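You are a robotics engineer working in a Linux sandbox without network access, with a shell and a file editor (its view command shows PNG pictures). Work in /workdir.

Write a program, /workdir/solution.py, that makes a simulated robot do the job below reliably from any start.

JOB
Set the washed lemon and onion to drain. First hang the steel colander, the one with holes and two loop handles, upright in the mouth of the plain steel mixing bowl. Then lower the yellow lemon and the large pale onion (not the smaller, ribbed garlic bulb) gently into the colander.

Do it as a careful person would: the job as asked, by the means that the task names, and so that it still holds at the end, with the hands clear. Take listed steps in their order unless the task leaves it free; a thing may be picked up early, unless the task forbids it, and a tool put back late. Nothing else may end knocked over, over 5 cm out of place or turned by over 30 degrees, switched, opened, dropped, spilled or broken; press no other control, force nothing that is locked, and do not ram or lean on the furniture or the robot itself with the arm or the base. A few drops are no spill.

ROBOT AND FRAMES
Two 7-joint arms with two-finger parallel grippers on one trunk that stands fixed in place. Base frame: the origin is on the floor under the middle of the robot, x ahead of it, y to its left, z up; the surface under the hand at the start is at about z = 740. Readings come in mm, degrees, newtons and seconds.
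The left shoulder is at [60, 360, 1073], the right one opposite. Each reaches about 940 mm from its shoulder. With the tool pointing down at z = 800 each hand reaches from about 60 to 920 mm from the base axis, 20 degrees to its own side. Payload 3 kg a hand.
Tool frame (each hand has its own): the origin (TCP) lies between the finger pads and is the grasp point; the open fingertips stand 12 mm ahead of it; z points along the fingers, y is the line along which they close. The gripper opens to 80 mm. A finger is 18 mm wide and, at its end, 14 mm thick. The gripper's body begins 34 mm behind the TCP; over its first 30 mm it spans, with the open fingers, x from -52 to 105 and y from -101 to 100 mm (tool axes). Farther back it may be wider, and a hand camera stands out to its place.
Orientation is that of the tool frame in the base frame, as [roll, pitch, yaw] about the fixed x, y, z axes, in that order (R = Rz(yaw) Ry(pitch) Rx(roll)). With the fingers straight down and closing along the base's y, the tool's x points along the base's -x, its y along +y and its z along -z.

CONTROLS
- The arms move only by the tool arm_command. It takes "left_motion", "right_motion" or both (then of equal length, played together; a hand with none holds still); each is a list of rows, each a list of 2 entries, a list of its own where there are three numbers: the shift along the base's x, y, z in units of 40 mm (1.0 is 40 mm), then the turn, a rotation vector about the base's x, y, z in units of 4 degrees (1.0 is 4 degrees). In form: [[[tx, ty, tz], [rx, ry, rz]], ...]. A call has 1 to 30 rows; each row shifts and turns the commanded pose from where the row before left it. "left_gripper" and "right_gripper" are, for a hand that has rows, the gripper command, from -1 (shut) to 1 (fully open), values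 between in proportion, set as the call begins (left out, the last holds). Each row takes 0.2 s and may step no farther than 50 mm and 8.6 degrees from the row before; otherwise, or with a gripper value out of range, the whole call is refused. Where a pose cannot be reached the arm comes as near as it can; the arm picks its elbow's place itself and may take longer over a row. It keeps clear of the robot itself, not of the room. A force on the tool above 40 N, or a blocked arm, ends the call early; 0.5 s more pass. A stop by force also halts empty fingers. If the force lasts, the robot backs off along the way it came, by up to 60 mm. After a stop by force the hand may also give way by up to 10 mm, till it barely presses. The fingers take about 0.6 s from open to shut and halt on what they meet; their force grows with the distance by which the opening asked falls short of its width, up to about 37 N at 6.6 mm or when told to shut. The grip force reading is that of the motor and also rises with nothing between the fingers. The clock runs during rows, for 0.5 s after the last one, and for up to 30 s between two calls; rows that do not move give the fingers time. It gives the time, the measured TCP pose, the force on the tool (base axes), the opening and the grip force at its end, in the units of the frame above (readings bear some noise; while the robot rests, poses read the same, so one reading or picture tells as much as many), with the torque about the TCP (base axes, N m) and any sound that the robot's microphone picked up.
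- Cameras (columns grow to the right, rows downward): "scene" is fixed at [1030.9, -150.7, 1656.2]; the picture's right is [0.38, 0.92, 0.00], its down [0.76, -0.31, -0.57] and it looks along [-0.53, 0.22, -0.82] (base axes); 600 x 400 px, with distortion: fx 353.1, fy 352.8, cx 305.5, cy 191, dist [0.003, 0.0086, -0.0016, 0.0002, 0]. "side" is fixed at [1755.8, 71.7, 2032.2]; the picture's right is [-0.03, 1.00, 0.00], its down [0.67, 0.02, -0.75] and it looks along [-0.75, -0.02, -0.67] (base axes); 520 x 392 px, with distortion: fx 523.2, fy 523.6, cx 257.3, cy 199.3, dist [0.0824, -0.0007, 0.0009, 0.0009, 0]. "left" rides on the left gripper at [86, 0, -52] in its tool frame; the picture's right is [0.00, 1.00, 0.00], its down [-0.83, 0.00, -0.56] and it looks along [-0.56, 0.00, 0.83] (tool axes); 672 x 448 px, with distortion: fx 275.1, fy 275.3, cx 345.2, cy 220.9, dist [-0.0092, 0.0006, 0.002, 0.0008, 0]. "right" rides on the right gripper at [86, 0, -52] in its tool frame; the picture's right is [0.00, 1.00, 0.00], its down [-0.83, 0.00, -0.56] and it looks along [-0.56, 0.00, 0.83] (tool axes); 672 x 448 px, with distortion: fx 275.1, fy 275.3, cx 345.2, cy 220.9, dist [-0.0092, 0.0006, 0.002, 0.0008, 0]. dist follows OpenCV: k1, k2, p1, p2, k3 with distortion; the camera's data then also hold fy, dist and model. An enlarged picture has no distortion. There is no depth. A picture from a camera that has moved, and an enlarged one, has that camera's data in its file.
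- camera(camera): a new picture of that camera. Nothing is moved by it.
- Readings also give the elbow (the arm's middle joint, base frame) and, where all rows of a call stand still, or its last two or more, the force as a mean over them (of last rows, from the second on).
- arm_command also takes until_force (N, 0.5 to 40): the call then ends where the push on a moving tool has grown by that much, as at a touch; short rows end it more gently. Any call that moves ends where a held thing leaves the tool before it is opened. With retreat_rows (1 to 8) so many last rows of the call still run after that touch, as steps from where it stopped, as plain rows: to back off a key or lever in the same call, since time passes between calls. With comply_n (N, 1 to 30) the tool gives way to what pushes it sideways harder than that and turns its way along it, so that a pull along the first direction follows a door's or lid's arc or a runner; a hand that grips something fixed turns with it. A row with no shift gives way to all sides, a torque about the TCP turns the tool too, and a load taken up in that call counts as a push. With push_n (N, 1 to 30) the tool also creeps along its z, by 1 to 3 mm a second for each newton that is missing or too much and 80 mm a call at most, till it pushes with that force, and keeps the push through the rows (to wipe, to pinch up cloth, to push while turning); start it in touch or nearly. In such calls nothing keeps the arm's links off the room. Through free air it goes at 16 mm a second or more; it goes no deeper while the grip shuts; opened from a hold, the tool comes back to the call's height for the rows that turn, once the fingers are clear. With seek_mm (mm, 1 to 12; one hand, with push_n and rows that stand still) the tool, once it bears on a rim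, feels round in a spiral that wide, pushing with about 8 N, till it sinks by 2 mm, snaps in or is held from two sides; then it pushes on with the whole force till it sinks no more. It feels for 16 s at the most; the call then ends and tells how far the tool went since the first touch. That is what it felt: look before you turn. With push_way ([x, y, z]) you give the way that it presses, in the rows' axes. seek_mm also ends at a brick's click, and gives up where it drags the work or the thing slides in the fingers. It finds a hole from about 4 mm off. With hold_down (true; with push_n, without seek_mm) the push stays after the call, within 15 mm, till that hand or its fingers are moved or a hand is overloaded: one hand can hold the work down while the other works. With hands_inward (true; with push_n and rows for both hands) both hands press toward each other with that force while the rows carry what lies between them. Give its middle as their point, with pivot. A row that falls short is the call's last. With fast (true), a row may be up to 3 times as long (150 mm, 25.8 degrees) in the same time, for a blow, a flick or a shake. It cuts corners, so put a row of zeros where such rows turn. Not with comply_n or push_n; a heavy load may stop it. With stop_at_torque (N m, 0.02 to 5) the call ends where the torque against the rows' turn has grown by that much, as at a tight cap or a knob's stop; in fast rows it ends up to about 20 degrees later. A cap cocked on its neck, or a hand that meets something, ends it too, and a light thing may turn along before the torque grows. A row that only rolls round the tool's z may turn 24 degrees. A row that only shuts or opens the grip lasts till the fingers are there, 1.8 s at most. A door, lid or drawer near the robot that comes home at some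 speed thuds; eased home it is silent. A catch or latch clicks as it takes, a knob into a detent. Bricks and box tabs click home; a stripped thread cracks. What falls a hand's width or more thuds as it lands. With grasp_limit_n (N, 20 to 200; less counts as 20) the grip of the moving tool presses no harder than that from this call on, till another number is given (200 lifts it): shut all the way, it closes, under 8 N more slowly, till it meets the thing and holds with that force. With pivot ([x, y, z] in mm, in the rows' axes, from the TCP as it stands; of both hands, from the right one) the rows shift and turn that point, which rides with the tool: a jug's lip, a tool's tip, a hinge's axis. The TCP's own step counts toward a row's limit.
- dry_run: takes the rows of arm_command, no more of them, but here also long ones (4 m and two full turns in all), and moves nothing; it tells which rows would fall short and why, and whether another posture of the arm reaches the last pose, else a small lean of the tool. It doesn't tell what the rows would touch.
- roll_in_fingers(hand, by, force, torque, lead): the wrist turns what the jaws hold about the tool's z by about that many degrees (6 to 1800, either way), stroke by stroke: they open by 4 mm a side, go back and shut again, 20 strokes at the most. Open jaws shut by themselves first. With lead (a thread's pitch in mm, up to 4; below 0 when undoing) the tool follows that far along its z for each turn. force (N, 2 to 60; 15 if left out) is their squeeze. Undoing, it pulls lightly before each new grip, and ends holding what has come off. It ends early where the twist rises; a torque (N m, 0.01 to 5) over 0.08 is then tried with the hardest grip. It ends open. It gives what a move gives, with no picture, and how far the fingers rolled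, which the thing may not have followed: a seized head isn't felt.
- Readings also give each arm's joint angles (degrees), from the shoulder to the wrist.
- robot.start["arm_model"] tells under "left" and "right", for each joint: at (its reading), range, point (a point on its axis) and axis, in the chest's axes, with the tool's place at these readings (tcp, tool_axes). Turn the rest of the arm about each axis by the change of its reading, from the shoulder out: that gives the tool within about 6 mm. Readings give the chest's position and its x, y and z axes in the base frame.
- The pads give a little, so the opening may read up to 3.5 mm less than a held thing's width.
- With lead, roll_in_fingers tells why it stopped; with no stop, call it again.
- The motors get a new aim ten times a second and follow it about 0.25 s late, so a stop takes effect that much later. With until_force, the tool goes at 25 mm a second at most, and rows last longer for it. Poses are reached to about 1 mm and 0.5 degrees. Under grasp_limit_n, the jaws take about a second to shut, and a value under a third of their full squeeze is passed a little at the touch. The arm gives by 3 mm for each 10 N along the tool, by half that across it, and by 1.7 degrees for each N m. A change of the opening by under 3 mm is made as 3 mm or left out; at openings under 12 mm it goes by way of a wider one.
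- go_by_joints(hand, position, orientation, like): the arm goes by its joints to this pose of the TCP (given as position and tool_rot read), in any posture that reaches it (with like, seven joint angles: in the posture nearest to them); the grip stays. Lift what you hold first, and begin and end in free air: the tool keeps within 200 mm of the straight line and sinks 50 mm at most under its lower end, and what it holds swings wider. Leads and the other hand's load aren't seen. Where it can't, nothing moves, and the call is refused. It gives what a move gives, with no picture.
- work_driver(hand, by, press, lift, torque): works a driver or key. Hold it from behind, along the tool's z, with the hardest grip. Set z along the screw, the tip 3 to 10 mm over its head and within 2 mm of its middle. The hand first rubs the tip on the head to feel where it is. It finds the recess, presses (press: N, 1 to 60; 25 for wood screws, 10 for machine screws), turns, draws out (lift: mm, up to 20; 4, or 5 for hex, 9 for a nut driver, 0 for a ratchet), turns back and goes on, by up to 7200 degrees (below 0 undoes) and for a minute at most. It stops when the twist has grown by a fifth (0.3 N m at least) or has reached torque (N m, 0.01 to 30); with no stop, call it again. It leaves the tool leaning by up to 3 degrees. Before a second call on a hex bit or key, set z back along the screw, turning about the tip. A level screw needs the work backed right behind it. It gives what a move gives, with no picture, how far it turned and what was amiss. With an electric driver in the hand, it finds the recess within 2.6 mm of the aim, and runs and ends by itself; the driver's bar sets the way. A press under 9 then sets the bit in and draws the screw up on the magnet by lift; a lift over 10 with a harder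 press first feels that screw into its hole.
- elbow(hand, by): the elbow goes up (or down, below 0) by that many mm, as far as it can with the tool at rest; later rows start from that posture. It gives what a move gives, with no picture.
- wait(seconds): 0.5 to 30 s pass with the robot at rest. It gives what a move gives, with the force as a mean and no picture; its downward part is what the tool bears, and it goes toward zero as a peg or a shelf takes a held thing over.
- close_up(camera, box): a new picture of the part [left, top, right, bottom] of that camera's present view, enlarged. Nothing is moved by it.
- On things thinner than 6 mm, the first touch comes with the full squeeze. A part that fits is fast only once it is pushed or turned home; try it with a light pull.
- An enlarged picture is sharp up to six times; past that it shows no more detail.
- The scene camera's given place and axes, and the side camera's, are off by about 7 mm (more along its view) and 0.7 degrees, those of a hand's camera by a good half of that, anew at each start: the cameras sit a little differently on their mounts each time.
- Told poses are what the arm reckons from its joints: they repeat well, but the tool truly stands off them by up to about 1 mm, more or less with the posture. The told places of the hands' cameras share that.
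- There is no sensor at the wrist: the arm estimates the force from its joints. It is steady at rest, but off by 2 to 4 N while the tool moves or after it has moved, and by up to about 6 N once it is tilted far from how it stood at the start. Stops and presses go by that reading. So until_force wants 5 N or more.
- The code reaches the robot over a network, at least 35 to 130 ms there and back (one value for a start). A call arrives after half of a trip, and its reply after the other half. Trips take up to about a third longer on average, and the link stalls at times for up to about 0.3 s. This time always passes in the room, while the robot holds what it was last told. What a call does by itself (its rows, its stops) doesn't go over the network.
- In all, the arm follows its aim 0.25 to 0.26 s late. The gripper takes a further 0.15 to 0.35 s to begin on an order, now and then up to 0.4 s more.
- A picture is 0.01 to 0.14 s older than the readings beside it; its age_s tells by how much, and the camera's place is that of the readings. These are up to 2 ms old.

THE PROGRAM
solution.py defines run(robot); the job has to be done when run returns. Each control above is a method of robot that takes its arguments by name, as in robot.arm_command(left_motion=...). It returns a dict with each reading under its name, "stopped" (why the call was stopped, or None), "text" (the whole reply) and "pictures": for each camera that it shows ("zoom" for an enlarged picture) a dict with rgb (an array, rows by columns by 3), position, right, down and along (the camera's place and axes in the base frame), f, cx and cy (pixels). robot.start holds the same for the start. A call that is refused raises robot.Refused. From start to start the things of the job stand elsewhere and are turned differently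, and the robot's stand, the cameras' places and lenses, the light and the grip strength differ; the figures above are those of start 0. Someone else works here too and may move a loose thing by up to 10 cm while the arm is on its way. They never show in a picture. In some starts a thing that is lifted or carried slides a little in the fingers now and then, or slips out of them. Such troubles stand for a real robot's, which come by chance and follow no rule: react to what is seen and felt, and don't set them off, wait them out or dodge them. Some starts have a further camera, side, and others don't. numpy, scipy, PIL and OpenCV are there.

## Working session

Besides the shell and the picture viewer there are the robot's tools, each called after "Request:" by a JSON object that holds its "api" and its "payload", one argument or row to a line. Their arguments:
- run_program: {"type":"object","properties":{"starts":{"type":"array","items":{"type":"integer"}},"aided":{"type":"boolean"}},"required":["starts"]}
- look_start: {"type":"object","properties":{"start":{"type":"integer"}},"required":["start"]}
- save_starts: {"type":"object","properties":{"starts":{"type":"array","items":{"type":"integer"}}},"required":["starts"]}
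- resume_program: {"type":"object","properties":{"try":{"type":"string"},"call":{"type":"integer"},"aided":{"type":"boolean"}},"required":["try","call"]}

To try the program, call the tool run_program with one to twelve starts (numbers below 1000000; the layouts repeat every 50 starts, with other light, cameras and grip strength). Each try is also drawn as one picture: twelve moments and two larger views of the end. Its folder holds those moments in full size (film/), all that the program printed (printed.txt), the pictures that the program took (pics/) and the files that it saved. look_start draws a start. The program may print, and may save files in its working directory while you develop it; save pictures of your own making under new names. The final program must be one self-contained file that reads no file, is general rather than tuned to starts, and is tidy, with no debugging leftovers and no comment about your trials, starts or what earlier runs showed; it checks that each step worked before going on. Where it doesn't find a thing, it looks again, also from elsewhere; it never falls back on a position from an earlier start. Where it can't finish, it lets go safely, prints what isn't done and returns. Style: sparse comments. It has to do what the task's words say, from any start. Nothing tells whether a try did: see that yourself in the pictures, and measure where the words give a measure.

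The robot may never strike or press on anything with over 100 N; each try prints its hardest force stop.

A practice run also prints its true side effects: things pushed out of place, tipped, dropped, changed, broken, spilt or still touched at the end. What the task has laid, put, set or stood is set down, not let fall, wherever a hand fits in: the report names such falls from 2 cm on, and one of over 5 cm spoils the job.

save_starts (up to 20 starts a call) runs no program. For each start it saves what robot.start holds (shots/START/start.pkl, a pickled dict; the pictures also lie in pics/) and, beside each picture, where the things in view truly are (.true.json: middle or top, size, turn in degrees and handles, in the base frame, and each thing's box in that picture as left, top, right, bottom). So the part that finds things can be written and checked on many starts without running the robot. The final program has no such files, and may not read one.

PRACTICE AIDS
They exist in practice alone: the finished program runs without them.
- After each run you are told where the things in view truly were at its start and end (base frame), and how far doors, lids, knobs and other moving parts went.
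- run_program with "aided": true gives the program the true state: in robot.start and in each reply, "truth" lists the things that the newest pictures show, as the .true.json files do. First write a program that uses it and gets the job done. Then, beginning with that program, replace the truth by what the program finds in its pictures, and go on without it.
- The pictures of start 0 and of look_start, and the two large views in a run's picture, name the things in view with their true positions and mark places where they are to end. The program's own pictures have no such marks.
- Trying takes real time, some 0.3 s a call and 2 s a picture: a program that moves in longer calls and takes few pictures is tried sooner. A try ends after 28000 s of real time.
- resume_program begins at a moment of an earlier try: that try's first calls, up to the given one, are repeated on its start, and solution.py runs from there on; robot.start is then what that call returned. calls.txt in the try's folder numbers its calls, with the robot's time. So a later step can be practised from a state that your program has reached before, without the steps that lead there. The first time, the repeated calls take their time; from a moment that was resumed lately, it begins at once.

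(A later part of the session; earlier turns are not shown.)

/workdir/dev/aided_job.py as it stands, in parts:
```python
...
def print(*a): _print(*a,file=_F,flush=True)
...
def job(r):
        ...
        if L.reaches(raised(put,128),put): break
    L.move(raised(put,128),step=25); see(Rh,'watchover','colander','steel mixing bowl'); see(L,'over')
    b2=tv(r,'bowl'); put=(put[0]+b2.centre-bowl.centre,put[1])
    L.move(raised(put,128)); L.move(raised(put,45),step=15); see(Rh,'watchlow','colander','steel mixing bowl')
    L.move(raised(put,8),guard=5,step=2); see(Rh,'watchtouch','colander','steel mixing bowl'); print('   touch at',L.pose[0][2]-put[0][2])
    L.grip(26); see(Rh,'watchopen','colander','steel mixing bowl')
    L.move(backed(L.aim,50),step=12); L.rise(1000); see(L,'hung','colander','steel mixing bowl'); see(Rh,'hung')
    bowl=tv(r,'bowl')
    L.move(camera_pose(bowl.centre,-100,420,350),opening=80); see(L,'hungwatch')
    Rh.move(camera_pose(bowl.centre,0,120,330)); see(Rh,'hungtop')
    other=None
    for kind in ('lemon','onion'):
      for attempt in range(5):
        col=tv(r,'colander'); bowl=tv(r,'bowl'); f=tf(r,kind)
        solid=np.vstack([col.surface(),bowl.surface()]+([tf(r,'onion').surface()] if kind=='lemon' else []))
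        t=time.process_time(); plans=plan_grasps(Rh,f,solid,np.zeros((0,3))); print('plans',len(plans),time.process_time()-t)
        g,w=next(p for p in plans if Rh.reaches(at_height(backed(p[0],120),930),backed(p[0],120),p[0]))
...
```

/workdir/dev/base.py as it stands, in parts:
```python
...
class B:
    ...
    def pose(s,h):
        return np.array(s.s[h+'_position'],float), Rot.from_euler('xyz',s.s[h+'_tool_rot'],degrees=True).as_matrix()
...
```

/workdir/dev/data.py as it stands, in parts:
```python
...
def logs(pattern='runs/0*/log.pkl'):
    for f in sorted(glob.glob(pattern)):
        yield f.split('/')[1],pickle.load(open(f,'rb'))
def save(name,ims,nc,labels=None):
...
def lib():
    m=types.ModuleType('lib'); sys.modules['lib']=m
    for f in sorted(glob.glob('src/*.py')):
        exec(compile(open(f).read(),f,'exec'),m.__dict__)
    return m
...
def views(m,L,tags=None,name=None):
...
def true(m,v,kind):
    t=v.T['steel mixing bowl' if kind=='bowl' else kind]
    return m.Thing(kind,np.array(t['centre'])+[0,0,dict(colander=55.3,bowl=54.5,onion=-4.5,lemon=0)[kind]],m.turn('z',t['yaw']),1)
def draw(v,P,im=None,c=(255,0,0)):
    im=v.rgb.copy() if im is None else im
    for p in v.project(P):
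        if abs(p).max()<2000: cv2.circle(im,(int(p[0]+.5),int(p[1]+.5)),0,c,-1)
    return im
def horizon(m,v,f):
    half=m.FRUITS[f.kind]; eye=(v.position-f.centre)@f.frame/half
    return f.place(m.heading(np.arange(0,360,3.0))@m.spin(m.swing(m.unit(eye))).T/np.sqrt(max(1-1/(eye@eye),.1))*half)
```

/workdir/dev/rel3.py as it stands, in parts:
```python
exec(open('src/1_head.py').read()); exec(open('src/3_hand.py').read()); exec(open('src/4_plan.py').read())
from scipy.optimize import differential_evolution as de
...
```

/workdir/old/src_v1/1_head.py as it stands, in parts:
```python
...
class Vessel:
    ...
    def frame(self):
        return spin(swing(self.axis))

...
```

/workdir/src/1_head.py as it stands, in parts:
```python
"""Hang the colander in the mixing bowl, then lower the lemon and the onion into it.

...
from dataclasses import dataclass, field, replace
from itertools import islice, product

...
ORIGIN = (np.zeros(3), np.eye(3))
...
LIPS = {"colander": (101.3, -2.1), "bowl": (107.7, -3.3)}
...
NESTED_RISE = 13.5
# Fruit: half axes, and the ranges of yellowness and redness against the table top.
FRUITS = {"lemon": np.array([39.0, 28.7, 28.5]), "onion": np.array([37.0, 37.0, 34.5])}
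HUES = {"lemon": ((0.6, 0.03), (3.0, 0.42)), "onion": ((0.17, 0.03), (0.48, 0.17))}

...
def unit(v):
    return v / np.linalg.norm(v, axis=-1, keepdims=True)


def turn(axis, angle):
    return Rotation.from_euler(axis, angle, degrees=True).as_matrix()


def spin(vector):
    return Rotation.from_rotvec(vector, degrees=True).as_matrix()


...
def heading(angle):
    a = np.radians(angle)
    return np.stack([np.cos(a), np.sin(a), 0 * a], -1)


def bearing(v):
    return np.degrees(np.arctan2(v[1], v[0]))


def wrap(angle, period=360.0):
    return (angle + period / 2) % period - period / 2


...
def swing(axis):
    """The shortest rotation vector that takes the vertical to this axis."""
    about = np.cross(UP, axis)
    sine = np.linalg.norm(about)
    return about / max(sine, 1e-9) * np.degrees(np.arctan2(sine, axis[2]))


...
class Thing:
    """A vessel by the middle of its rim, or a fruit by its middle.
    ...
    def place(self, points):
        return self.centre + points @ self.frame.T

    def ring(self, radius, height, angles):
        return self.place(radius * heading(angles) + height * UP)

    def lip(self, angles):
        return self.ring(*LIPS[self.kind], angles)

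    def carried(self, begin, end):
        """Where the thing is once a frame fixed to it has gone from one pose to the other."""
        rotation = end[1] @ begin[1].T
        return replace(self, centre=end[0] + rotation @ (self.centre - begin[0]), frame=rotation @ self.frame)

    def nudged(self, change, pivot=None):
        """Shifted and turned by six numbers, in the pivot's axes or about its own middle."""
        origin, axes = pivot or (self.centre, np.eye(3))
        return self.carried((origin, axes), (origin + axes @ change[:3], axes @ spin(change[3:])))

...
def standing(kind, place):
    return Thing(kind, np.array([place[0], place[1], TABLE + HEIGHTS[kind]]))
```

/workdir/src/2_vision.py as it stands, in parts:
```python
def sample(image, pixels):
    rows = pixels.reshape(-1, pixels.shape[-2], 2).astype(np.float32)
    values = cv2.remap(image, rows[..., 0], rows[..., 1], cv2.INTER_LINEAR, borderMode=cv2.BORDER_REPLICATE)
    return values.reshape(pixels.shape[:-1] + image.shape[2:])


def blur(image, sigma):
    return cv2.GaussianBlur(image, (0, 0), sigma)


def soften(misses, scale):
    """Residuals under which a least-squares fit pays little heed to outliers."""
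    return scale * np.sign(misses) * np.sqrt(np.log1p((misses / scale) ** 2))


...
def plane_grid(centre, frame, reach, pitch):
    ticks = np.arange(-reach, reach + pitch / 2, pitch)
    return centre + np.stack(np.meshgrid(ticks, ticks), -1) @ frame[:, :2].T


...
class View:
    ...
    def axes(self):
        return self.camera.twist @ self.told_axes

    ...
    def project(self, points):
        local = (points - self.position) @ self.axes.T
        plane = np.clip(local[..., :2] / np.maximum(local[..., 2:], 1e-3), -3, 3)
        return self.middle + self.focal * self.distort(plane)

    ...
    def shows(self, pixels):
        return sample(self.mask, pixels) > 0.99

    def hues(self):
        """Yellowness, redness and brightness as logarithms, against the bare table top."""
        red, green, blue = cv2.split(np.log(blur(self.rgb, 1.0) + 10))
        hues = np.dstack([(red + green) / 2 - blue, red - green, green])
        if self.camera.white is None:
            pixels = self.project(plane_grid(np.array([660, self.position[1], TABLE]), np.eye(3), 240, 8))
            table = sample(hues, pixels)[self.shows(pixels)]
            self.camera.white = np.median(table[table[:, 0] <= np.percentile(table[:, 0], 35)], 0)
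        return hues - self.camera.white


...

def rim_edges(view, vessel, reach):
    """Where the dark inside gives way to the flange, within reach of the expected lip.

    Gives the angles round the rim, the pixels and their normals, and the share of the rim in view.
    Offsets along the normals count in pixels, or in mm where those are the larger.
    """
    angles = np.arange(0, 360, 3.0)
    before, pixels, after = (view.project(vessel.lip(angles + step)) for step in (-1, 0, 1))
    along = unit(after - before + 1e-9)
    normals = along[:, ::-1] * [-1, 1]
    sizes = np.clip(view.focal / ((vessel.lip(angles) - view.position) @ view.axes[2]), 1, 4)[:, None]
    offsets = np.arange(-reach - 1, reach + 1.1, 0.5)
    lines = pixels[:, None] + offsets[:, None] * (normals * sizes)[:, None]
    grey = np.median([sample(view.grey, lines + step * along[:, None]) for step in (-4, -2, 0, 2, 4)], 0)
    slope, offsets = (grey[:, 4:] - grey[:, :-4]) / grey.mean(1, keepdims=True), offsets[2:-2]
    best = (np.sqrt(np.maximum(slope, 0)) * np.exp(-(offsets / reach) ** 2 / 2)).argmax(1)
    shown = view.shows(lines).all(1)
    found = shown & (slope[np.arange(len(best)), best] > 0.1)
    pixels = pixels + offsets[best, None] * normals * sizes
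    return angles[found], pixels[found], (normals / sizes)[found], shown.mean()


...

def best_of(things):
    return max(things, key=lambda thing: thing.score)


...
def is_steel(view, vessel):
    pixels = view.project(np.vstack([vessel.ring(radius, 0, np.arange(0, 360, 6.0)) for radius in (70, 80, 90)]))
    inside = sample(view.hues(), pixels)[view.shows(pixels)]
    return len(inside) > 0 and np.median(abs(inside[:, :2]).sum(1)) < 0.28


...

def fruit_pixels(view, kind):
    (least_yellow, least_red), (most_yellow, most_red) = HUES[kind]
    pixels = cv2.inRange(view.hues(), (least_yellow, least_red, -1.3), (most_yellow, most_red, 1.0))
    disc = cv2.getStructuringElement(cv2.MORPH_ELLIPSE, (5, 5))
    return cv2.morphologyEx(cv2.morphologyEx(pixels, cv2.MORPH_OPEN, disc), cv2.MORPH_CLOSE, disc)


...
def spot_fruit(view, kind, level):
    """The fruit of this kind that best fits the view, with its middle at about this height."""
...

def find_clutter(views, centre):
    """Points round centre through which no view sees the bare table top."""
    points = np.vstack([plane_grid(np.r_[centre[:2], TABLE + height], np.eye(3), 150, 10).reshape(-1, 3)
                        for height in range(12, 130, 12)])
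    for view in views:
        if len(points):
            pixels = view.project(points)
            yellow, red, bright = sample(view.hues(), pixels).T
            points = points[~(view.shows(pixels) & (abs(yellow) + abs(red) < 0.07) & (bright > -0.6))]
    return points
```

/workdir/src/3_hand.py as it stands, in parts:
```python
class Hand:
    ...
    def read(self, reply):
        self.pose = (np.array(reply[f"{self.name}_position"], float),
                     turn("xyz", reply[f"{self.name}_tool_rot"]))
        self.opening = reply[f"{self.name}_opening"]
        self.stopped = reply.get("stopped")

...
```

View /workdir/view/a.png

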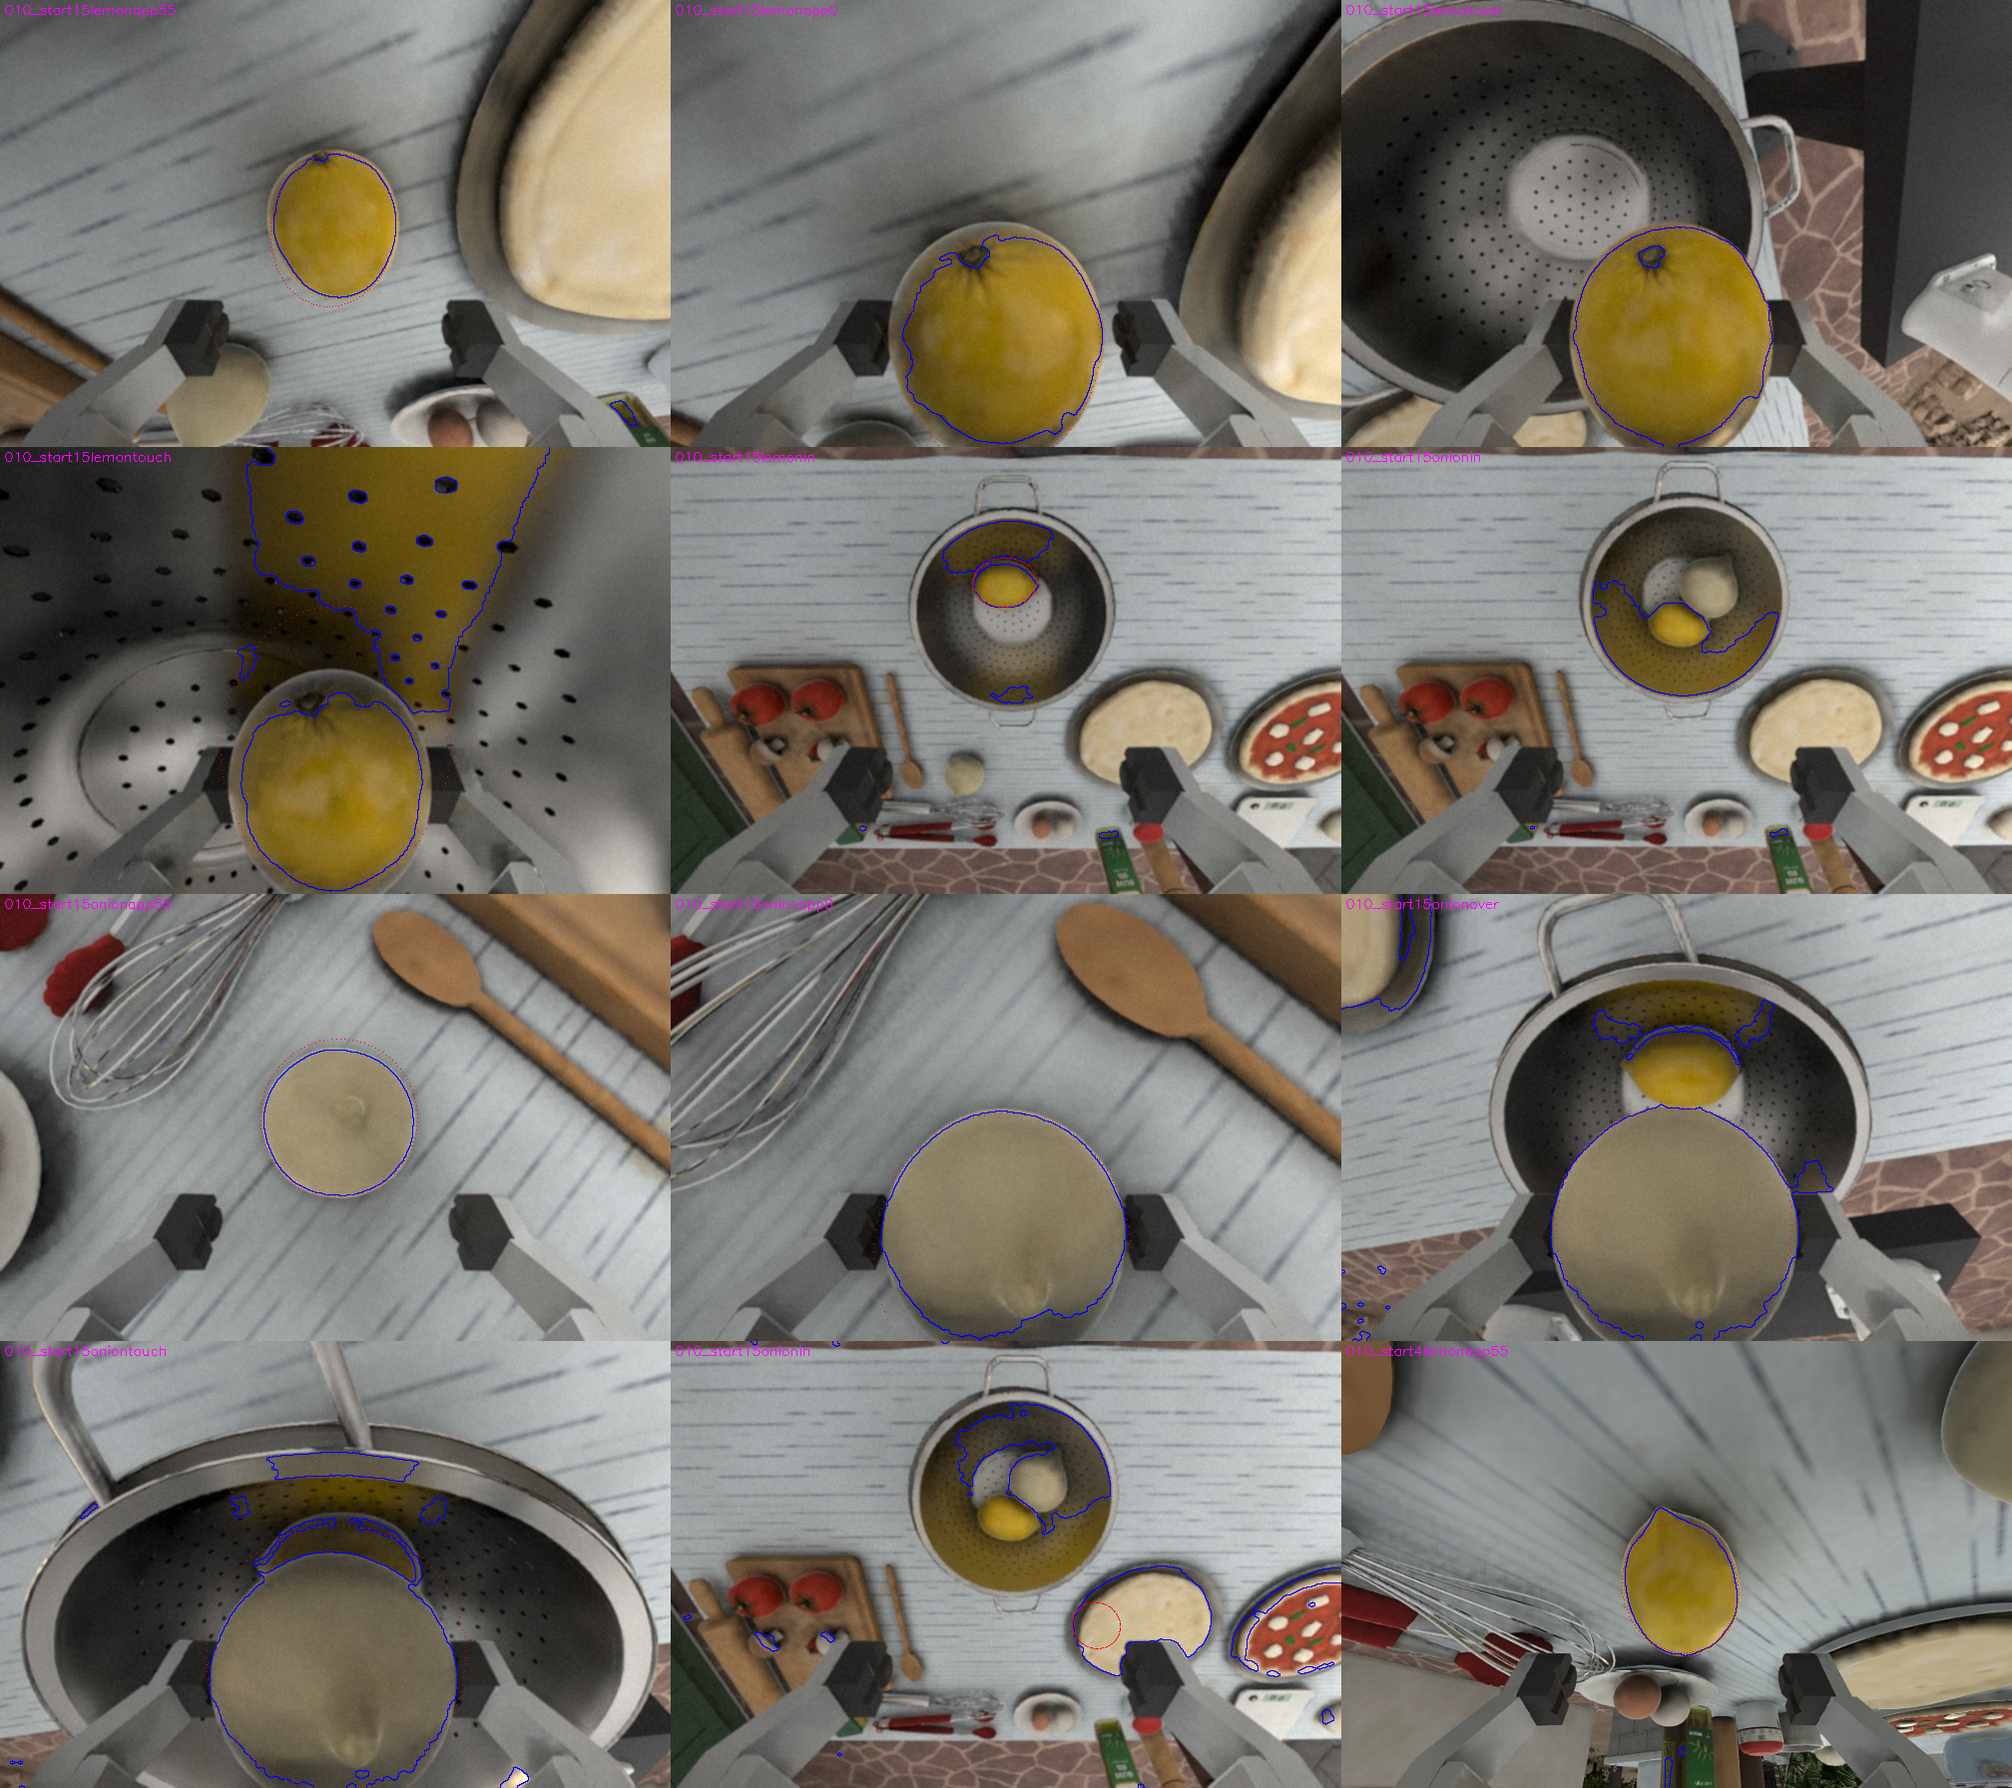

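```bash
cd /workdir && python3 - <<'EOF'
h=open('src/1_head.py').read()
h=h.replace('''    def lip(self, angles):
        return self.ring(*LIPS[self.kind], angles)
''','''    def outline(self, eye, angles):
        """Points on a vessel's lip, or on the edge of a fruit as seen from the eye."""
        if self.kind in LIPS:
            return self.ring(*LIPS[self.kind], angles)
        shape = self.frame * FRUITS[self.kind] @ self.frame.T
        eye = np.linalg.solve(shape, eye - self.centre)
        square = max(eye @ eye, 1.1)
        circle = heading(angles) @ spin(swing(unit(eye))).T * np.sqrt(1 - 1 / square) + eye / square
        return self.centre + circle @ shape
''')
h=h.replace('''# Fruit: half axes, and the ranges of yellowness and redness against the table top.''','''# Fruit: half axes, and the least and most yellowness, redness and brightness against the table top.''')
h=h.replace('HUES = {"lemon": ((0.6, 0.03), (3.0, 0.42)), "onion": ((0.17, 0.03), (0.48, 0.17))}','HUES = {"lemon": ((0.6, 0.03, -0.9), (3.0, 0.42, 1.0)), "onion": ((0.17, 0.02, -0.75), (0.55, 0.18, 1.0))}')
h=h.replace("from itertools","from functools import cached_property\nfrom itertools")
open('src/1_head.py','w').write(h)
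s=open('src/2_vision.py').read()
s=s.replace("    def hues(self):","    @cached_property\n    def hues(self):").replace("view.hues()","view.hues").replace("blur(self.rgb, 1.0) + 10","blur(self.rgb, 0.8) + 10")
a=s.index('def rim_edges'); b=s.index('def best_of')
s=s[:a]+'''def find_edges(view, thing, reach):
    """Edges within reach of the thing's expected outline.

    Gives their angles round the outline, their pixels and normals, and the share of the outline in view.
    Offsets along the normals count in pixels, or in mm where those are the larger.
    """
    angles = np.arange(0, 360, 3.0)
    before, pixels, after = (view.project(thing.outline(view.position, angles + step)) for step in (-1, 0, 1))
    along = unit(after - before + 1e-9)
    normals = along[:, ::-1] * [-1, 1]
    sizes = np.clip(view.focal / ((thing.outline(view.position, angles) - view.position) @ view.axes[2]), 1, 4)[:, None]
    offsets = np.arange(-reach - 1, reach + 1.1, 0.5)
    lines = pixels[:, None] + offsets[:, None] * (normals * sizes)[:, None]
    if thing.kind in LIPS:
        grey = np.median([sample(view.grey, lines + step * along[:, None]) for step in (-4, -2, 0, 2, 4)], 0)
        contrast = np.maximum(grey[:, 4:] - grey[:, :-4], 0) / grey.mean(1, keepdims=True)
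    else:
        hues = np.mean([sample(view.hues, lines + step * (along * sizes)[:, None]) for step in (-1.5, 0, 1.5)], 0)
        hues = np.minimum(hues, 0.6) * [2, 2, 0.7]
        contrast = np.linalg.norm(hues[:, 4:] - hues[:, :-4], axis=-1)
    offsets = offsets[2:-2]
    best = (np.sqrt(contrast) * np.exp(-(offsets / reach) ** 2 / 2)).argmax(1)
    shown = view.shows(lines).all(1)
    found = shown & (contrast[np.arange(len(best)), best] > 0.1)
    pixels = pixels + offsets[best, None] * normals * sizes
    return angles[found], pixels[found], (normals / sizes)[found], shown.mean()


def fruit_coloured(view, kind, pixels):
    hues, (least, most) = sample(view.hues, pixels), HUES[kind]
    return ((hues > least) & (hues < most)).all(-1)


def fit(views, guess, freedom, pivot=None, change=(0, 0, 0, 0, 0, 0)):
    """Fit a thing's outline to the views, setting out from the guess as nudged by change."""
    def offsets(change):
        thing = guess.nudged(change, pivot)
        return np.concatenate([((view.project(thing.outline(view.position, angles)) - pixels) * normals).sum(1)
                               for view, (angles, pixels, normals, _) in zip(views, edges)])

    change = np.array(change, float)
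    for reach in (12, 8, 5, 4) if guess.kind in LIPS else (8, 6, 4, 4):
        edges = [find_edges(view, guess.nudged(change, pivot), reach) for view in views]
        change = least_squares(lambda x: np.r_[soften(offsets(x), reach / 4) / 3, x / freedom], change, max_nfev=6).x
    thing = guess.nudged(change, pivot)
    edges = [find_edges(view, thing, 5) for view in views]
    matched = abs(offsets(change)) < (1.4 if thing.kind in LIPS else 2.0)
    thing.score = matched.sum() / 120 / max(sum(edge[3] for edge in edges), 0.2)
    if thing.kind in FRUITS:
        pixels = views[0].project(thing.place(plane_grid(*ORIGIN, 0.5, 0.1) * FRUITS[thing.kind]))
        shown = views[0].shows(pixels)
        thing.score *= min(1.0, (fruit_coloured(views[0], thing.kind, pixels) & shown).sum() / max(0.8 * shown.sum(), 20))
    return thing


'''+s[b:]
a=s.index('def fruit_pixels'); b=s.index('def find_clutter')
s=s[:a]+'''def spot_fruit(view, guess, reach, freedom):
    """The fruit of the guess's kind that best fits the view, about level with the guess and within reach of it."""
    grid = plane_grid(guess.centre, np.eye(3), reach + 60, 2.0)
    pixels = view.project(grid)
    coloured = (fruit_coloured(view, guess.kind, pixels) & view.shows(pixels)) * 1.0
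    radius = FRUITS[guess.kind].mean() / 2
    scores = (blur(coloured, 0.6 * radius) - blur(coloured, radius) - 0.08)[30:-30, 30:-30]
    fits = [fit([view], Thing(guess.kind, grid[row + 30, column + 30], turn("z", angle)), freedom)
            for row, column in peaks(scores, 5, 15) for angle in ((0, 60, 120) if guess.kind == "lemon" else (0,))]
    return best_of(fits + [replace(guess, score=0.0)])


'''+s[b:]
open('src/2_vision.py','w').write(s)
d=open('dev/data.py').read()
d=d.replace(".hues()",".hues"); d=d[:d.index('def horizon')]+"def horizon(m,v,f): return f.outline(v.position,np.arange(0,360,3.0))\n"
open('dev/data.py','w').write(d)
EOF
cat > dev/t_fruit.py <<'EOF'
import sys; sys.path.insert(0,'dev')
from data import *
m=lib()
ims=[];lab=[]
INS=np.array([30,30,4,.5,15,60])
for name,L in list(logs('runs/0[01][09]*/log.pkl')):
    if '13' in name[4:]: continue
    H,V=views(m,L,None,name)
    D={(v.tag,v.cam[0]):v for v in V}
    for kind in('lemon','onion'):
        out=[]
        for tag in('survey','survey2',kind+'app120',kind+'app55',kind+'app0',kind+'shut',kind+'up',kind+'over',kind+'touch','lemonin' if kind=='lemon' else 'x','onionin'):
            v=D.get((tag,'r'))
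            if v is None: continue
            t=true(m,v,kind); t0=time.process_time()
            if tag[5:] in('shut','up','over','touch'):
                if tag[5:]=='shut': held=t.carried(v.pose,m.ORIGIN)
                g=held.carried(m.ORIGIN,v.pose); g.centre=t.centre+[3,-3,2]; f=m.fit([v],g,m.GRIPPED,v.pose); e=(f.centre-t.centre)@v.pose[1]
            elif tag[-2:]=='in':
                f=m.spot_fruit(v,m.Thing(kind,true(m,v,'colander').centre-[0,0,60]),70,INS); e=(f.centre-t.centre)
            elif tag[5:]=='app0':
                f=m.fit([v],m.replace(t,centre=t.centre+[2,-2,0]),m.LYING); e=(f.centre-t.centre)[:2]
            else:
                f=m.spot_fruit(v,m.standing(kind,(650,-200) if 'sur' in tag else t.centre+30),450 if 'sur' in tag else 130,m.LYING); e=(f.centre-t.centre)[:2]
            a=m.wrap(m.bearing(f.frame[:,0])-m.bearing(t.frame[:,0]),180) if kind=='lemon' and tag[5:] not in('up','over','touch') else 0
            out.append(f"{tag[-4:]}{np.round(e).astype(int)}{a:.0f} {f.score:.2f}".replace('[ ','[').replace('  ',' '))
            if name[4:] in sys.argv[1:] and tag[5:] in('app55','app0','over','touch','in'):
                im=v.rgb.copy()
                for p in m.find_edges(v,f,5)[1]: cv2.circle(im,tuple(np.round(p).astype(int)),1,(0,0,255),-1)
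                ims.append(draw(v,horizon(m,v,f),im)); lab.append(name+tag)
        print(name[9:],kind[0],'|'.join(out))
save('a',ims[:12],3,lab)
EOF
python3 dev/t_fruit.py start15 start4
```

```text
1 l rvey[4 0]-5 0.93|vey2[3 0]-0 0.93|p120[4 0]-5 0.97|pp55[4 0]-4 1.00|app0[4 -1]0 0.95|shut[0 1 6]4 1.00|onup[3 1 1]0 1.00|over[2 -2 4]0 1.00|ouch[1 -2 5]0 1.00|onin[-2 -2 4]-5 1.00|onin[-2 -3 3]-7 1.00
1 o rvey[-4 -1]0 1.00|vey2[-2 -1]0 1.00|p120[0 1]0 0.94|pp55[0 -2]0 0.62|app0[0 1]0 0.83|shut[-5 0 6]0 1.00|onup[-4 0 5]0 1.00|over[-6 -1 2]0 0.91|ouch[-6 -1 3]0 1.00|onin[2 10 -5]0 0.94
10 l rvey[1 3]-3 0.96|vey2[1 2]-2 0.95|p120[2 3]0 0.97|pp55[2 3]-2 0.94|app0[1 2]1 0.89|shut[-10 -3  8]-1 0.72|onup[-7 -2 6]0 0.74|over[0 -4 -1]0 0.62|ouch[-6 -4 6]0 0.81|onin[3 2 2]-4 0.81|onin[3 2 1]-4 0.70
10 o rvey[-1 2]0 1.00|vey2[1 2]0 1.00|p120[2 0]0 0.97|pp55[1 -2]0 0.65|app0[1 0]0 0.75|shut[-5 -2 5]0 1.00|onup[-4 -2 5]0 1.00|over[-7 -1 3]0 0.97|ouch[-6 -1 2]0 1.00|onin[0 10 0]0 0.82
15 l rvey[-3 1]-8 1.00|vey2[-3 0]-7 1.00|p120[-3 1]-3 0.97|pp55[-2 1]-2 0.98|app0[1 -2]-16 1.00|shut[-2 -1 2]-9 0.94|onup[1 -1 1]0 1.00|over[3 -2 0]0 1.00|ouch[3 -1 4]0 1.00|onin[-2 -2 3]8 0.97|onin[-2 -4 5]11 0.95
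15 o rvey[-4 0]0 1.00|vey2[-3 0]0 1.00|p120[-1 0]0 0.97|pp55[0 -2]0 0.75|app0[0 0]0 0.82|shut[-3 0 6]0 1.00|onup[-3 1 4]0 1.00|over[-5 1 2]0 0.94|ouch[-1 3 12]0 0.39|onin[8 -6 4]0 0.75
2 l rvey[-4 -1]0 1.00|vey2[-4 0]1 1.00|p120[-5 -1]-2 0.89|pp55[-4 -1]-5 0.86|app0[-2 1]3 0.96|shut[-4 -1 5]-3 0.95|onup[-2 -1 5]0 0.96|over[0 -4 2]0 1.00|ouch[-2 -4 5]0 0.85|onin[-4 -2 2]-7 1.00|onin[-3 -1 2]-6 0.99
2 o rvey[-2 -1]0 1.00|vey2[0 1]0 1.00|p120[0 1]0 0.95|pp55[-2 0]0 0.63|app0[1 0]0 0.69|shut[-5 -1 6]0 1.00|onup[-4 -1 5]0 1.00|over[-7 -1 3]0 0.97|ouch[-6 0 3]0 1.00|onin[3 9 -3]0 0.88
21 l rvey[3 -2]-3 0.95|vey2[4 0]1 0.94|p120[4 0]-2 0.91|pp55[3 0]-2 0.88|app0[1 -1]-3 0.84|shut[-4 -1 3]-4 0.84|onup[-3 -1 2]0 0.86|over[-1 -2 1]0 0.80|ouch[-4 -2 6]0 0.93|onin[0 0 5]3 0.97|onin[2 -1 3]-2 0.93
21 o rvey[-5 -3]0 1.00|vey2[-3 -3]0 1.00|p120[-1 -1]0 0.78|pp55[0 -2]0 0.56|app0[-2 0]0 0.81|shut[-6 0 6]0 1.00|onup[-5 1 6]0 1.00|over[-7 -1 4]0 0.98|ouch[-6 -1 3]0 0.98|onin[4 11 -6]0 0.97
22 l rvey[0 3]-2 0.93|vey2[1 3]-3 0.92|p120[0 3]-3 0.87|pp55[0 3]-1 0.88|app0[-3 -1]-6 0.79|shut[2 -4 -3]3 0.78|onup[6 -3 -4]0 0.82|over[6 -2 -4]0 0.91|ouch[2 -1 -1]0 0.86|onin[-2 3 4]-10 0.97|onin[-3 3 4]-9 0.95
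22 o rvey[-5 0]0 1.00|vey2[-3 1]0 1.00|p120[-1 1]0 0.82|pp55[1 -2]0 0.61|app0[0 0]0 0.78|shut[-4 0 6]0 1.00|onup[-4 0 5]0 1.00|over[-6 -1 4]0 1.00|ouch[-6 0 3]0 0.89|onin[12 -1 -3]0 0.95
26 l rvey[0 -5]8 0.95|vey2[0 -4]4 0.97|p120[1 -3]1 1.00|pp55[2 -4]0 1.00|app0[2 -3]-7 0.83|shut[0 1 4]-1 0.92|onup[1 0 5]0 1.00|over[4 -2 0]0 0.90|ouch[3 -2 1]0 0.92|onin[-4 -1 2]11 0.98|onin[-3 -2 1]5 0.97
26 o rvey[-6 0]0 1.00|vey2[-5 1]0 1.00|p120[-1 1]0 0.97|pp55[0 -1]0 0.68|app0[-1 1]0 0.64|shut[-5 0 6]0 1.00|onup[-4 0 5]0 1.00|over[-6 -1 4]0 1.00|ouch[-5 -1 4]0 0.99|onin[10 3 -2]0 0.94
4 l rvey[2 3]-3 0.92|vey2[2 3]-4 0.94|p120[2 3]-3 0.85|pp55[2 3]-1 0.82|app0[1 2]2 0.91|shut[0 -2 -1]-6 0.89|onup[-1 -2 0]0 1.00|over[4 -3 -3]0 0.93|ouch[-2 -2 7]0 1.00|onin[1 1 6]3 0.97|onin[1 0 3]0 0.93
4 o rvey[-2 -1]0 1.00|vey2[-1 0]0 1.00|p120[0 1]0 0.78|pp55[-1 -1]0 0.62|app0[1 1]0 0.86|shut[-4 -1 6]0 1.00|onup[-4 -1 5]0 1.00|over[-7 0 4]0 0.98|ouch[-5 -1 3]0 1.00|onin[2 9 -2]0 0.86
6 l rvey[-3 -3]4 1.00|vey2[-2 -3]2 1.00|p120[-3 -3]1 0.84|pp55[-2 -2]-2 0.77|app0[-1 -1]-1 1.00|shut[-1 -2 0]-7 0.98|onup[2 -2 -1]0 1.00|over[3 -2 1]0 1.00|ouch[3 -3 1]0 0.98|onin[-2 -2 4]-12 0.99|onin[-3 -2 5]-7 0.96
6 o rvey[-2 2]0 1.00|vey2[1 3]0 1.00|p120[1 0]0 0.90|pp55[-1 2]0 0.62|app0[1 0]0 0.83|shut[-4 -1 6]0 1.00|onup[-5 0 5]0 1.00|over[-6 0 3]0 1.00|ouch[-2 -2 -1]0 0.82|onin[2 10 -3]0 0.84
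8 l rvey[-4 0]-1 0.96|vey2[-4 0]-1 1.00|p120[-5 0]-1 1.00|pp55[-4 0]-1 0.99|app0[-3 0]-0 0.94|shut[-5 1 2]-1 0.89|onup[-4 1 0]0 0.88|over[-3 1 -1]0 0.88|ouch[-5 2 4]0 0.86|onin[-4 2 4]-4 0.97|onin[-3 2 5]1 0.95
8 o rvey[-4 1]0 1.00|vey2[-2 2]0 1.00|p120[0 2]0 0.94|pp55[-2 0]0 0.60|app0[0 1]0 0.84|shut[-5 -1 6]0 1.00|onup[-5 0 6]0 1.00|over[-6 0 4]0 0.98|ouch[-6 -1 4]0 1.00|onin[5 6 5]0 0.89
```

View /workdir/view/a.png

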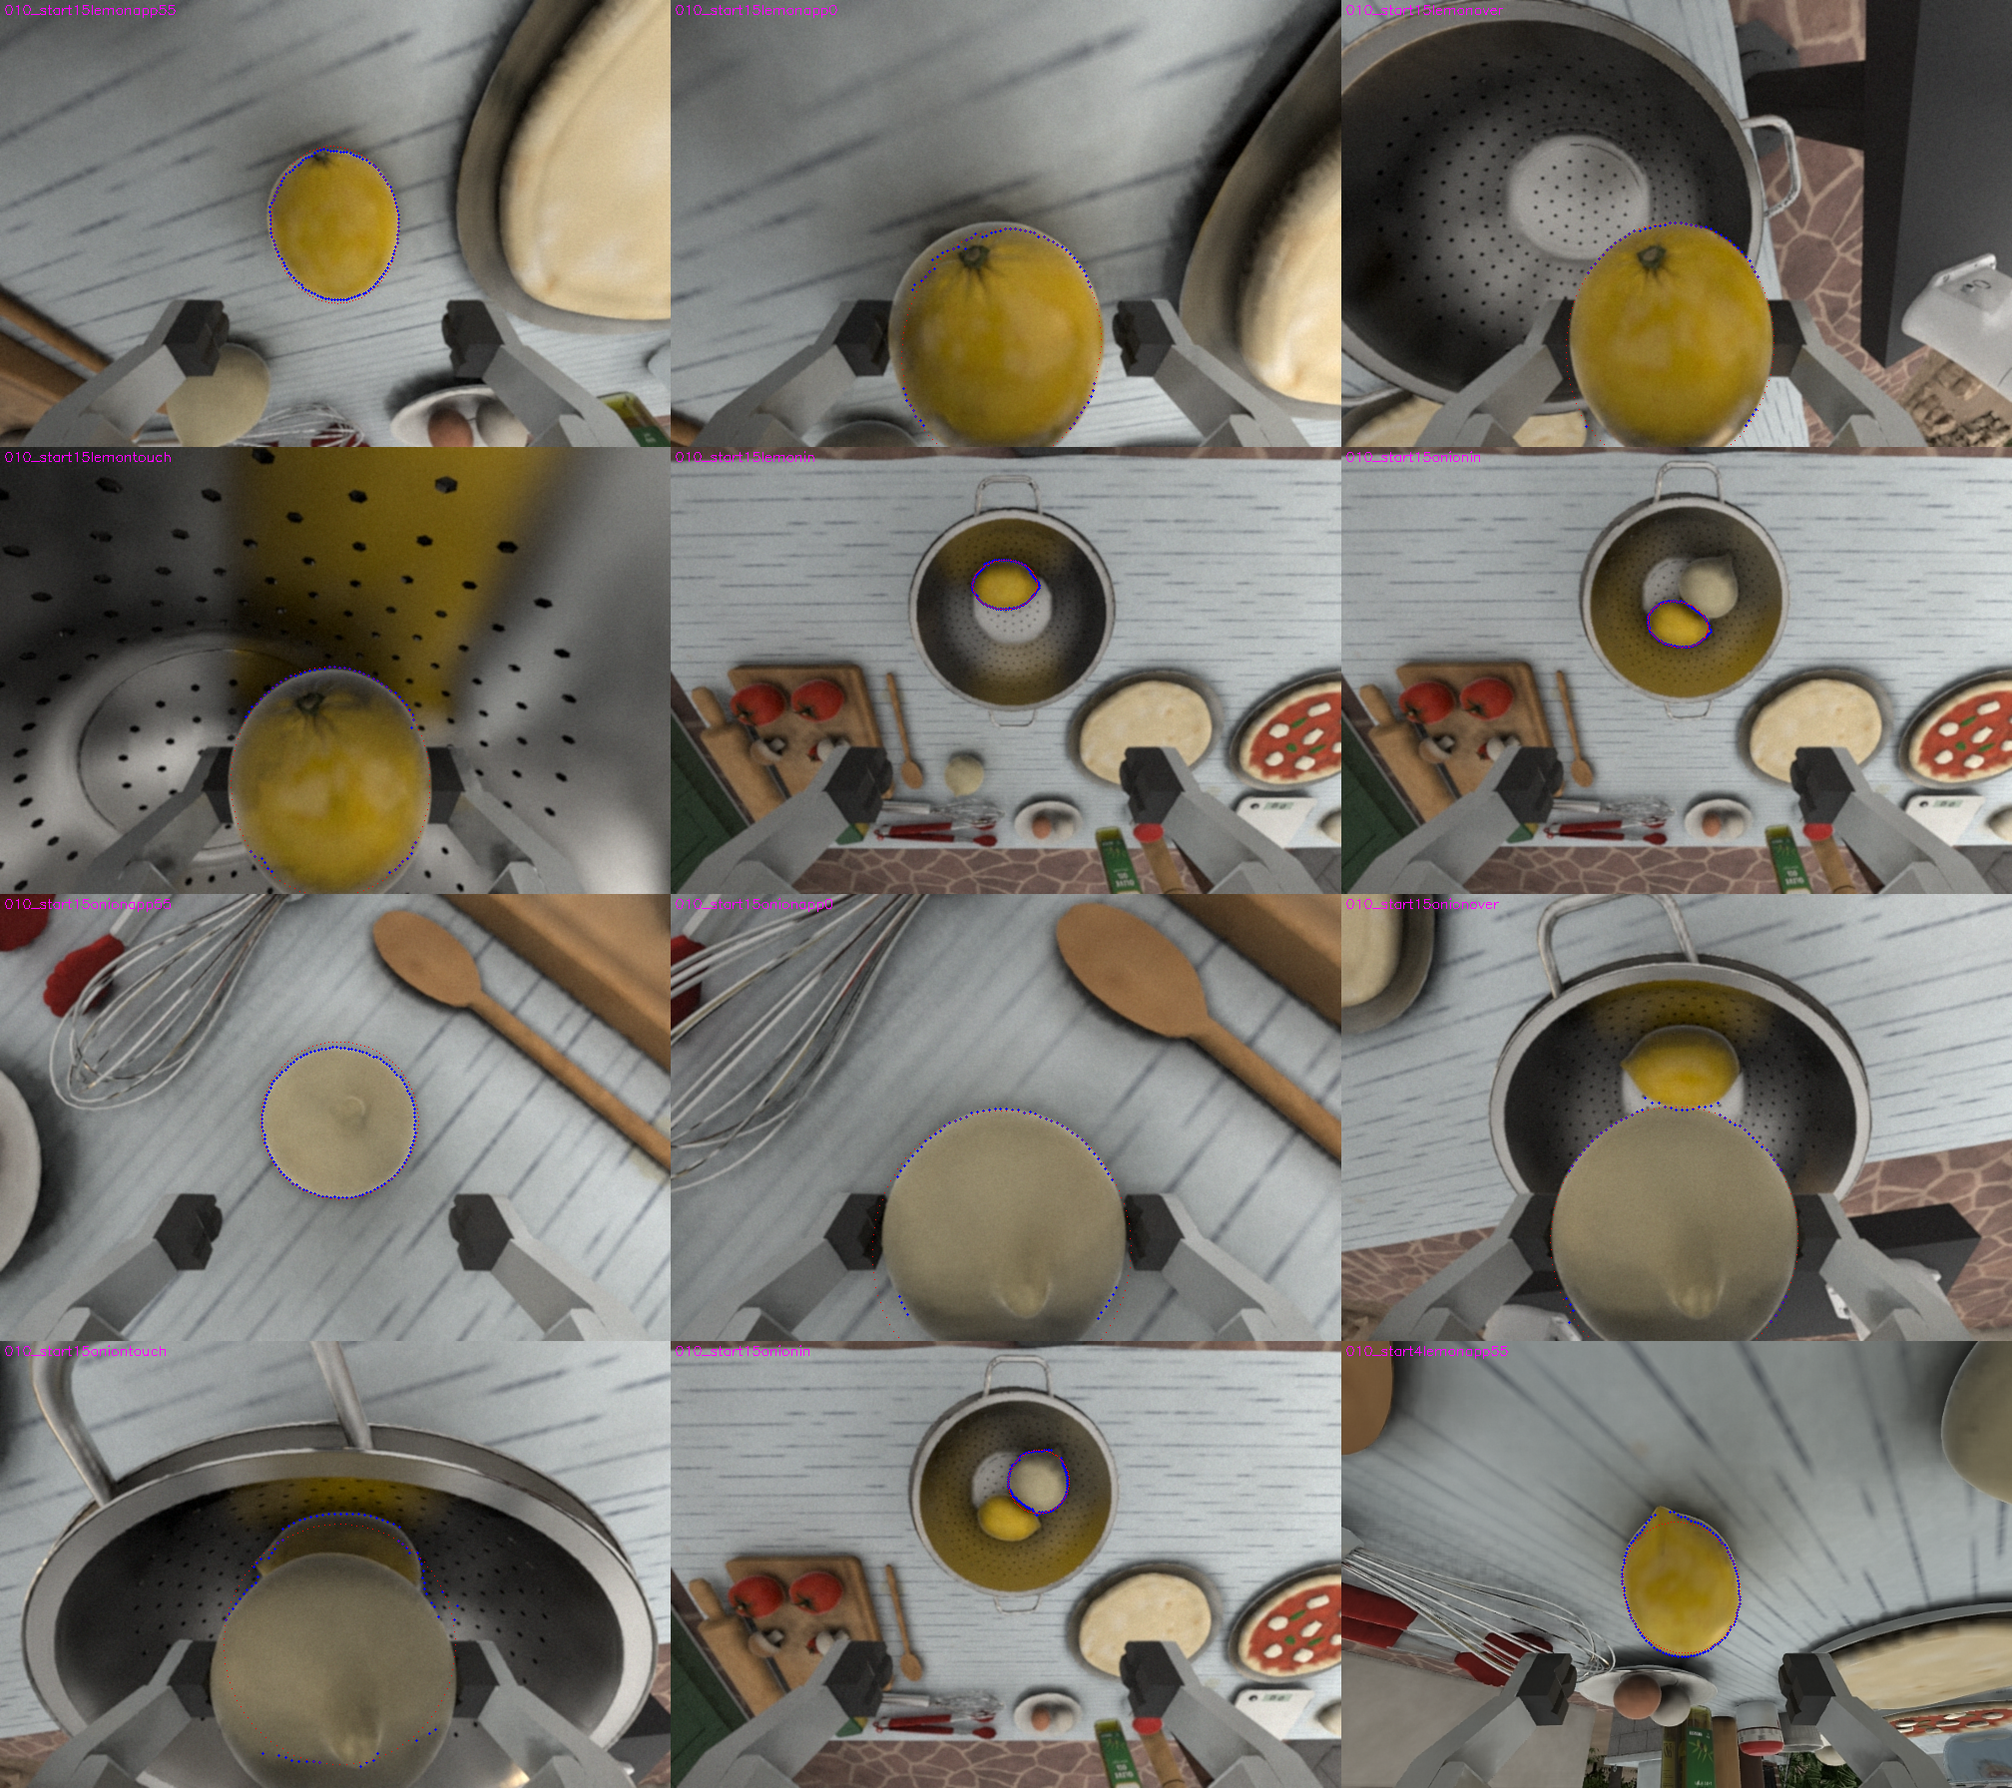

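```bash
cd /workdir && cat > /tmp/a.py <<'EOF'
import sys; sys.path.insert(0,'dev')
from data import *
from scipy.optimize import least_squares
m=lib()
for kind in('onion','lemon'):
    obs=[]
    for name,L in list(logs('runs/0[01][09]*/log.pkl')):
        if '13' in name[4:]: continue
        H,V=views(m,L,lambda t:t in('survey','survey2','watch','watchup',kind+'app120',kind+'app55',kind+'app0','colapp130','hungwatch','hungtop','lemonapp120','lemonapp55'),name)
        for v in V:
            if kind not in v.seen: continue
            t=true(m,v,kind)
            if abs(t.rise)>2: continue
            f=m.fit([v],t,np.array([6,6,10,.5,.5,10]))
            if f.score>0.75:
                a,p,n,_=m.find_edges(v,f,4); obs.append((v,t,a,p,n))
    def res(x):
        m.FRUITS[kind]=np.array([x[0],x[0] if kind=='onion' else x[3],x[1]]); out=[]
        for v,t,a,p,n in obs:
            g=m.replace(t,centre=np.r_[t.centre[:2],740+x[2]])
            out.append(m.soften(((v.project(g.outline(v.position,a))-p)*n).sum(1),2.0))
        return np.r_[np.concatenate(out),x[3]*1e-3]
    r=least_squares(res,[37,32,32,28.]); print(kind,len(obs),r.x,np.std(r.fun))
ims=[]
for name,L in list(logs('runs/010*/log.pkl'))[:8]:
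    H,V=views(m,L,lambda t:t in('lemonapp0','lemonapp55','colapp36','colapp0','lemonshut','onionwatch'),name)
    for v in V:
        if 'onion' not in v.seen: continue
        t=true(m,v,'onion'); d=m.unit(t.centre-v.position)
        if d[2]<-0.6 or not v.shows(v.project(t.centre[None])).all(): continue
        x=m.unit(np.cross(d,m.UP)); g=m.plane_grid(t.centre,np.c_[x,np.cross(d,x),d],55,0.4)
        im=m.sample(v.rgb,v.project(g))*1.3
        f=m.replace(t,centre=t.centre-[0,0,3]); 
        ims.append(im)
save('a',ims[:12],6)
EOF
python3 /tmp/a.py
```

```text
onion 113 [36.8 33.5 28.5  0. ] 0.7016647714407374
lemon 102 [40.1 27.2 28.2 29. ] 1.3007512081576296
```

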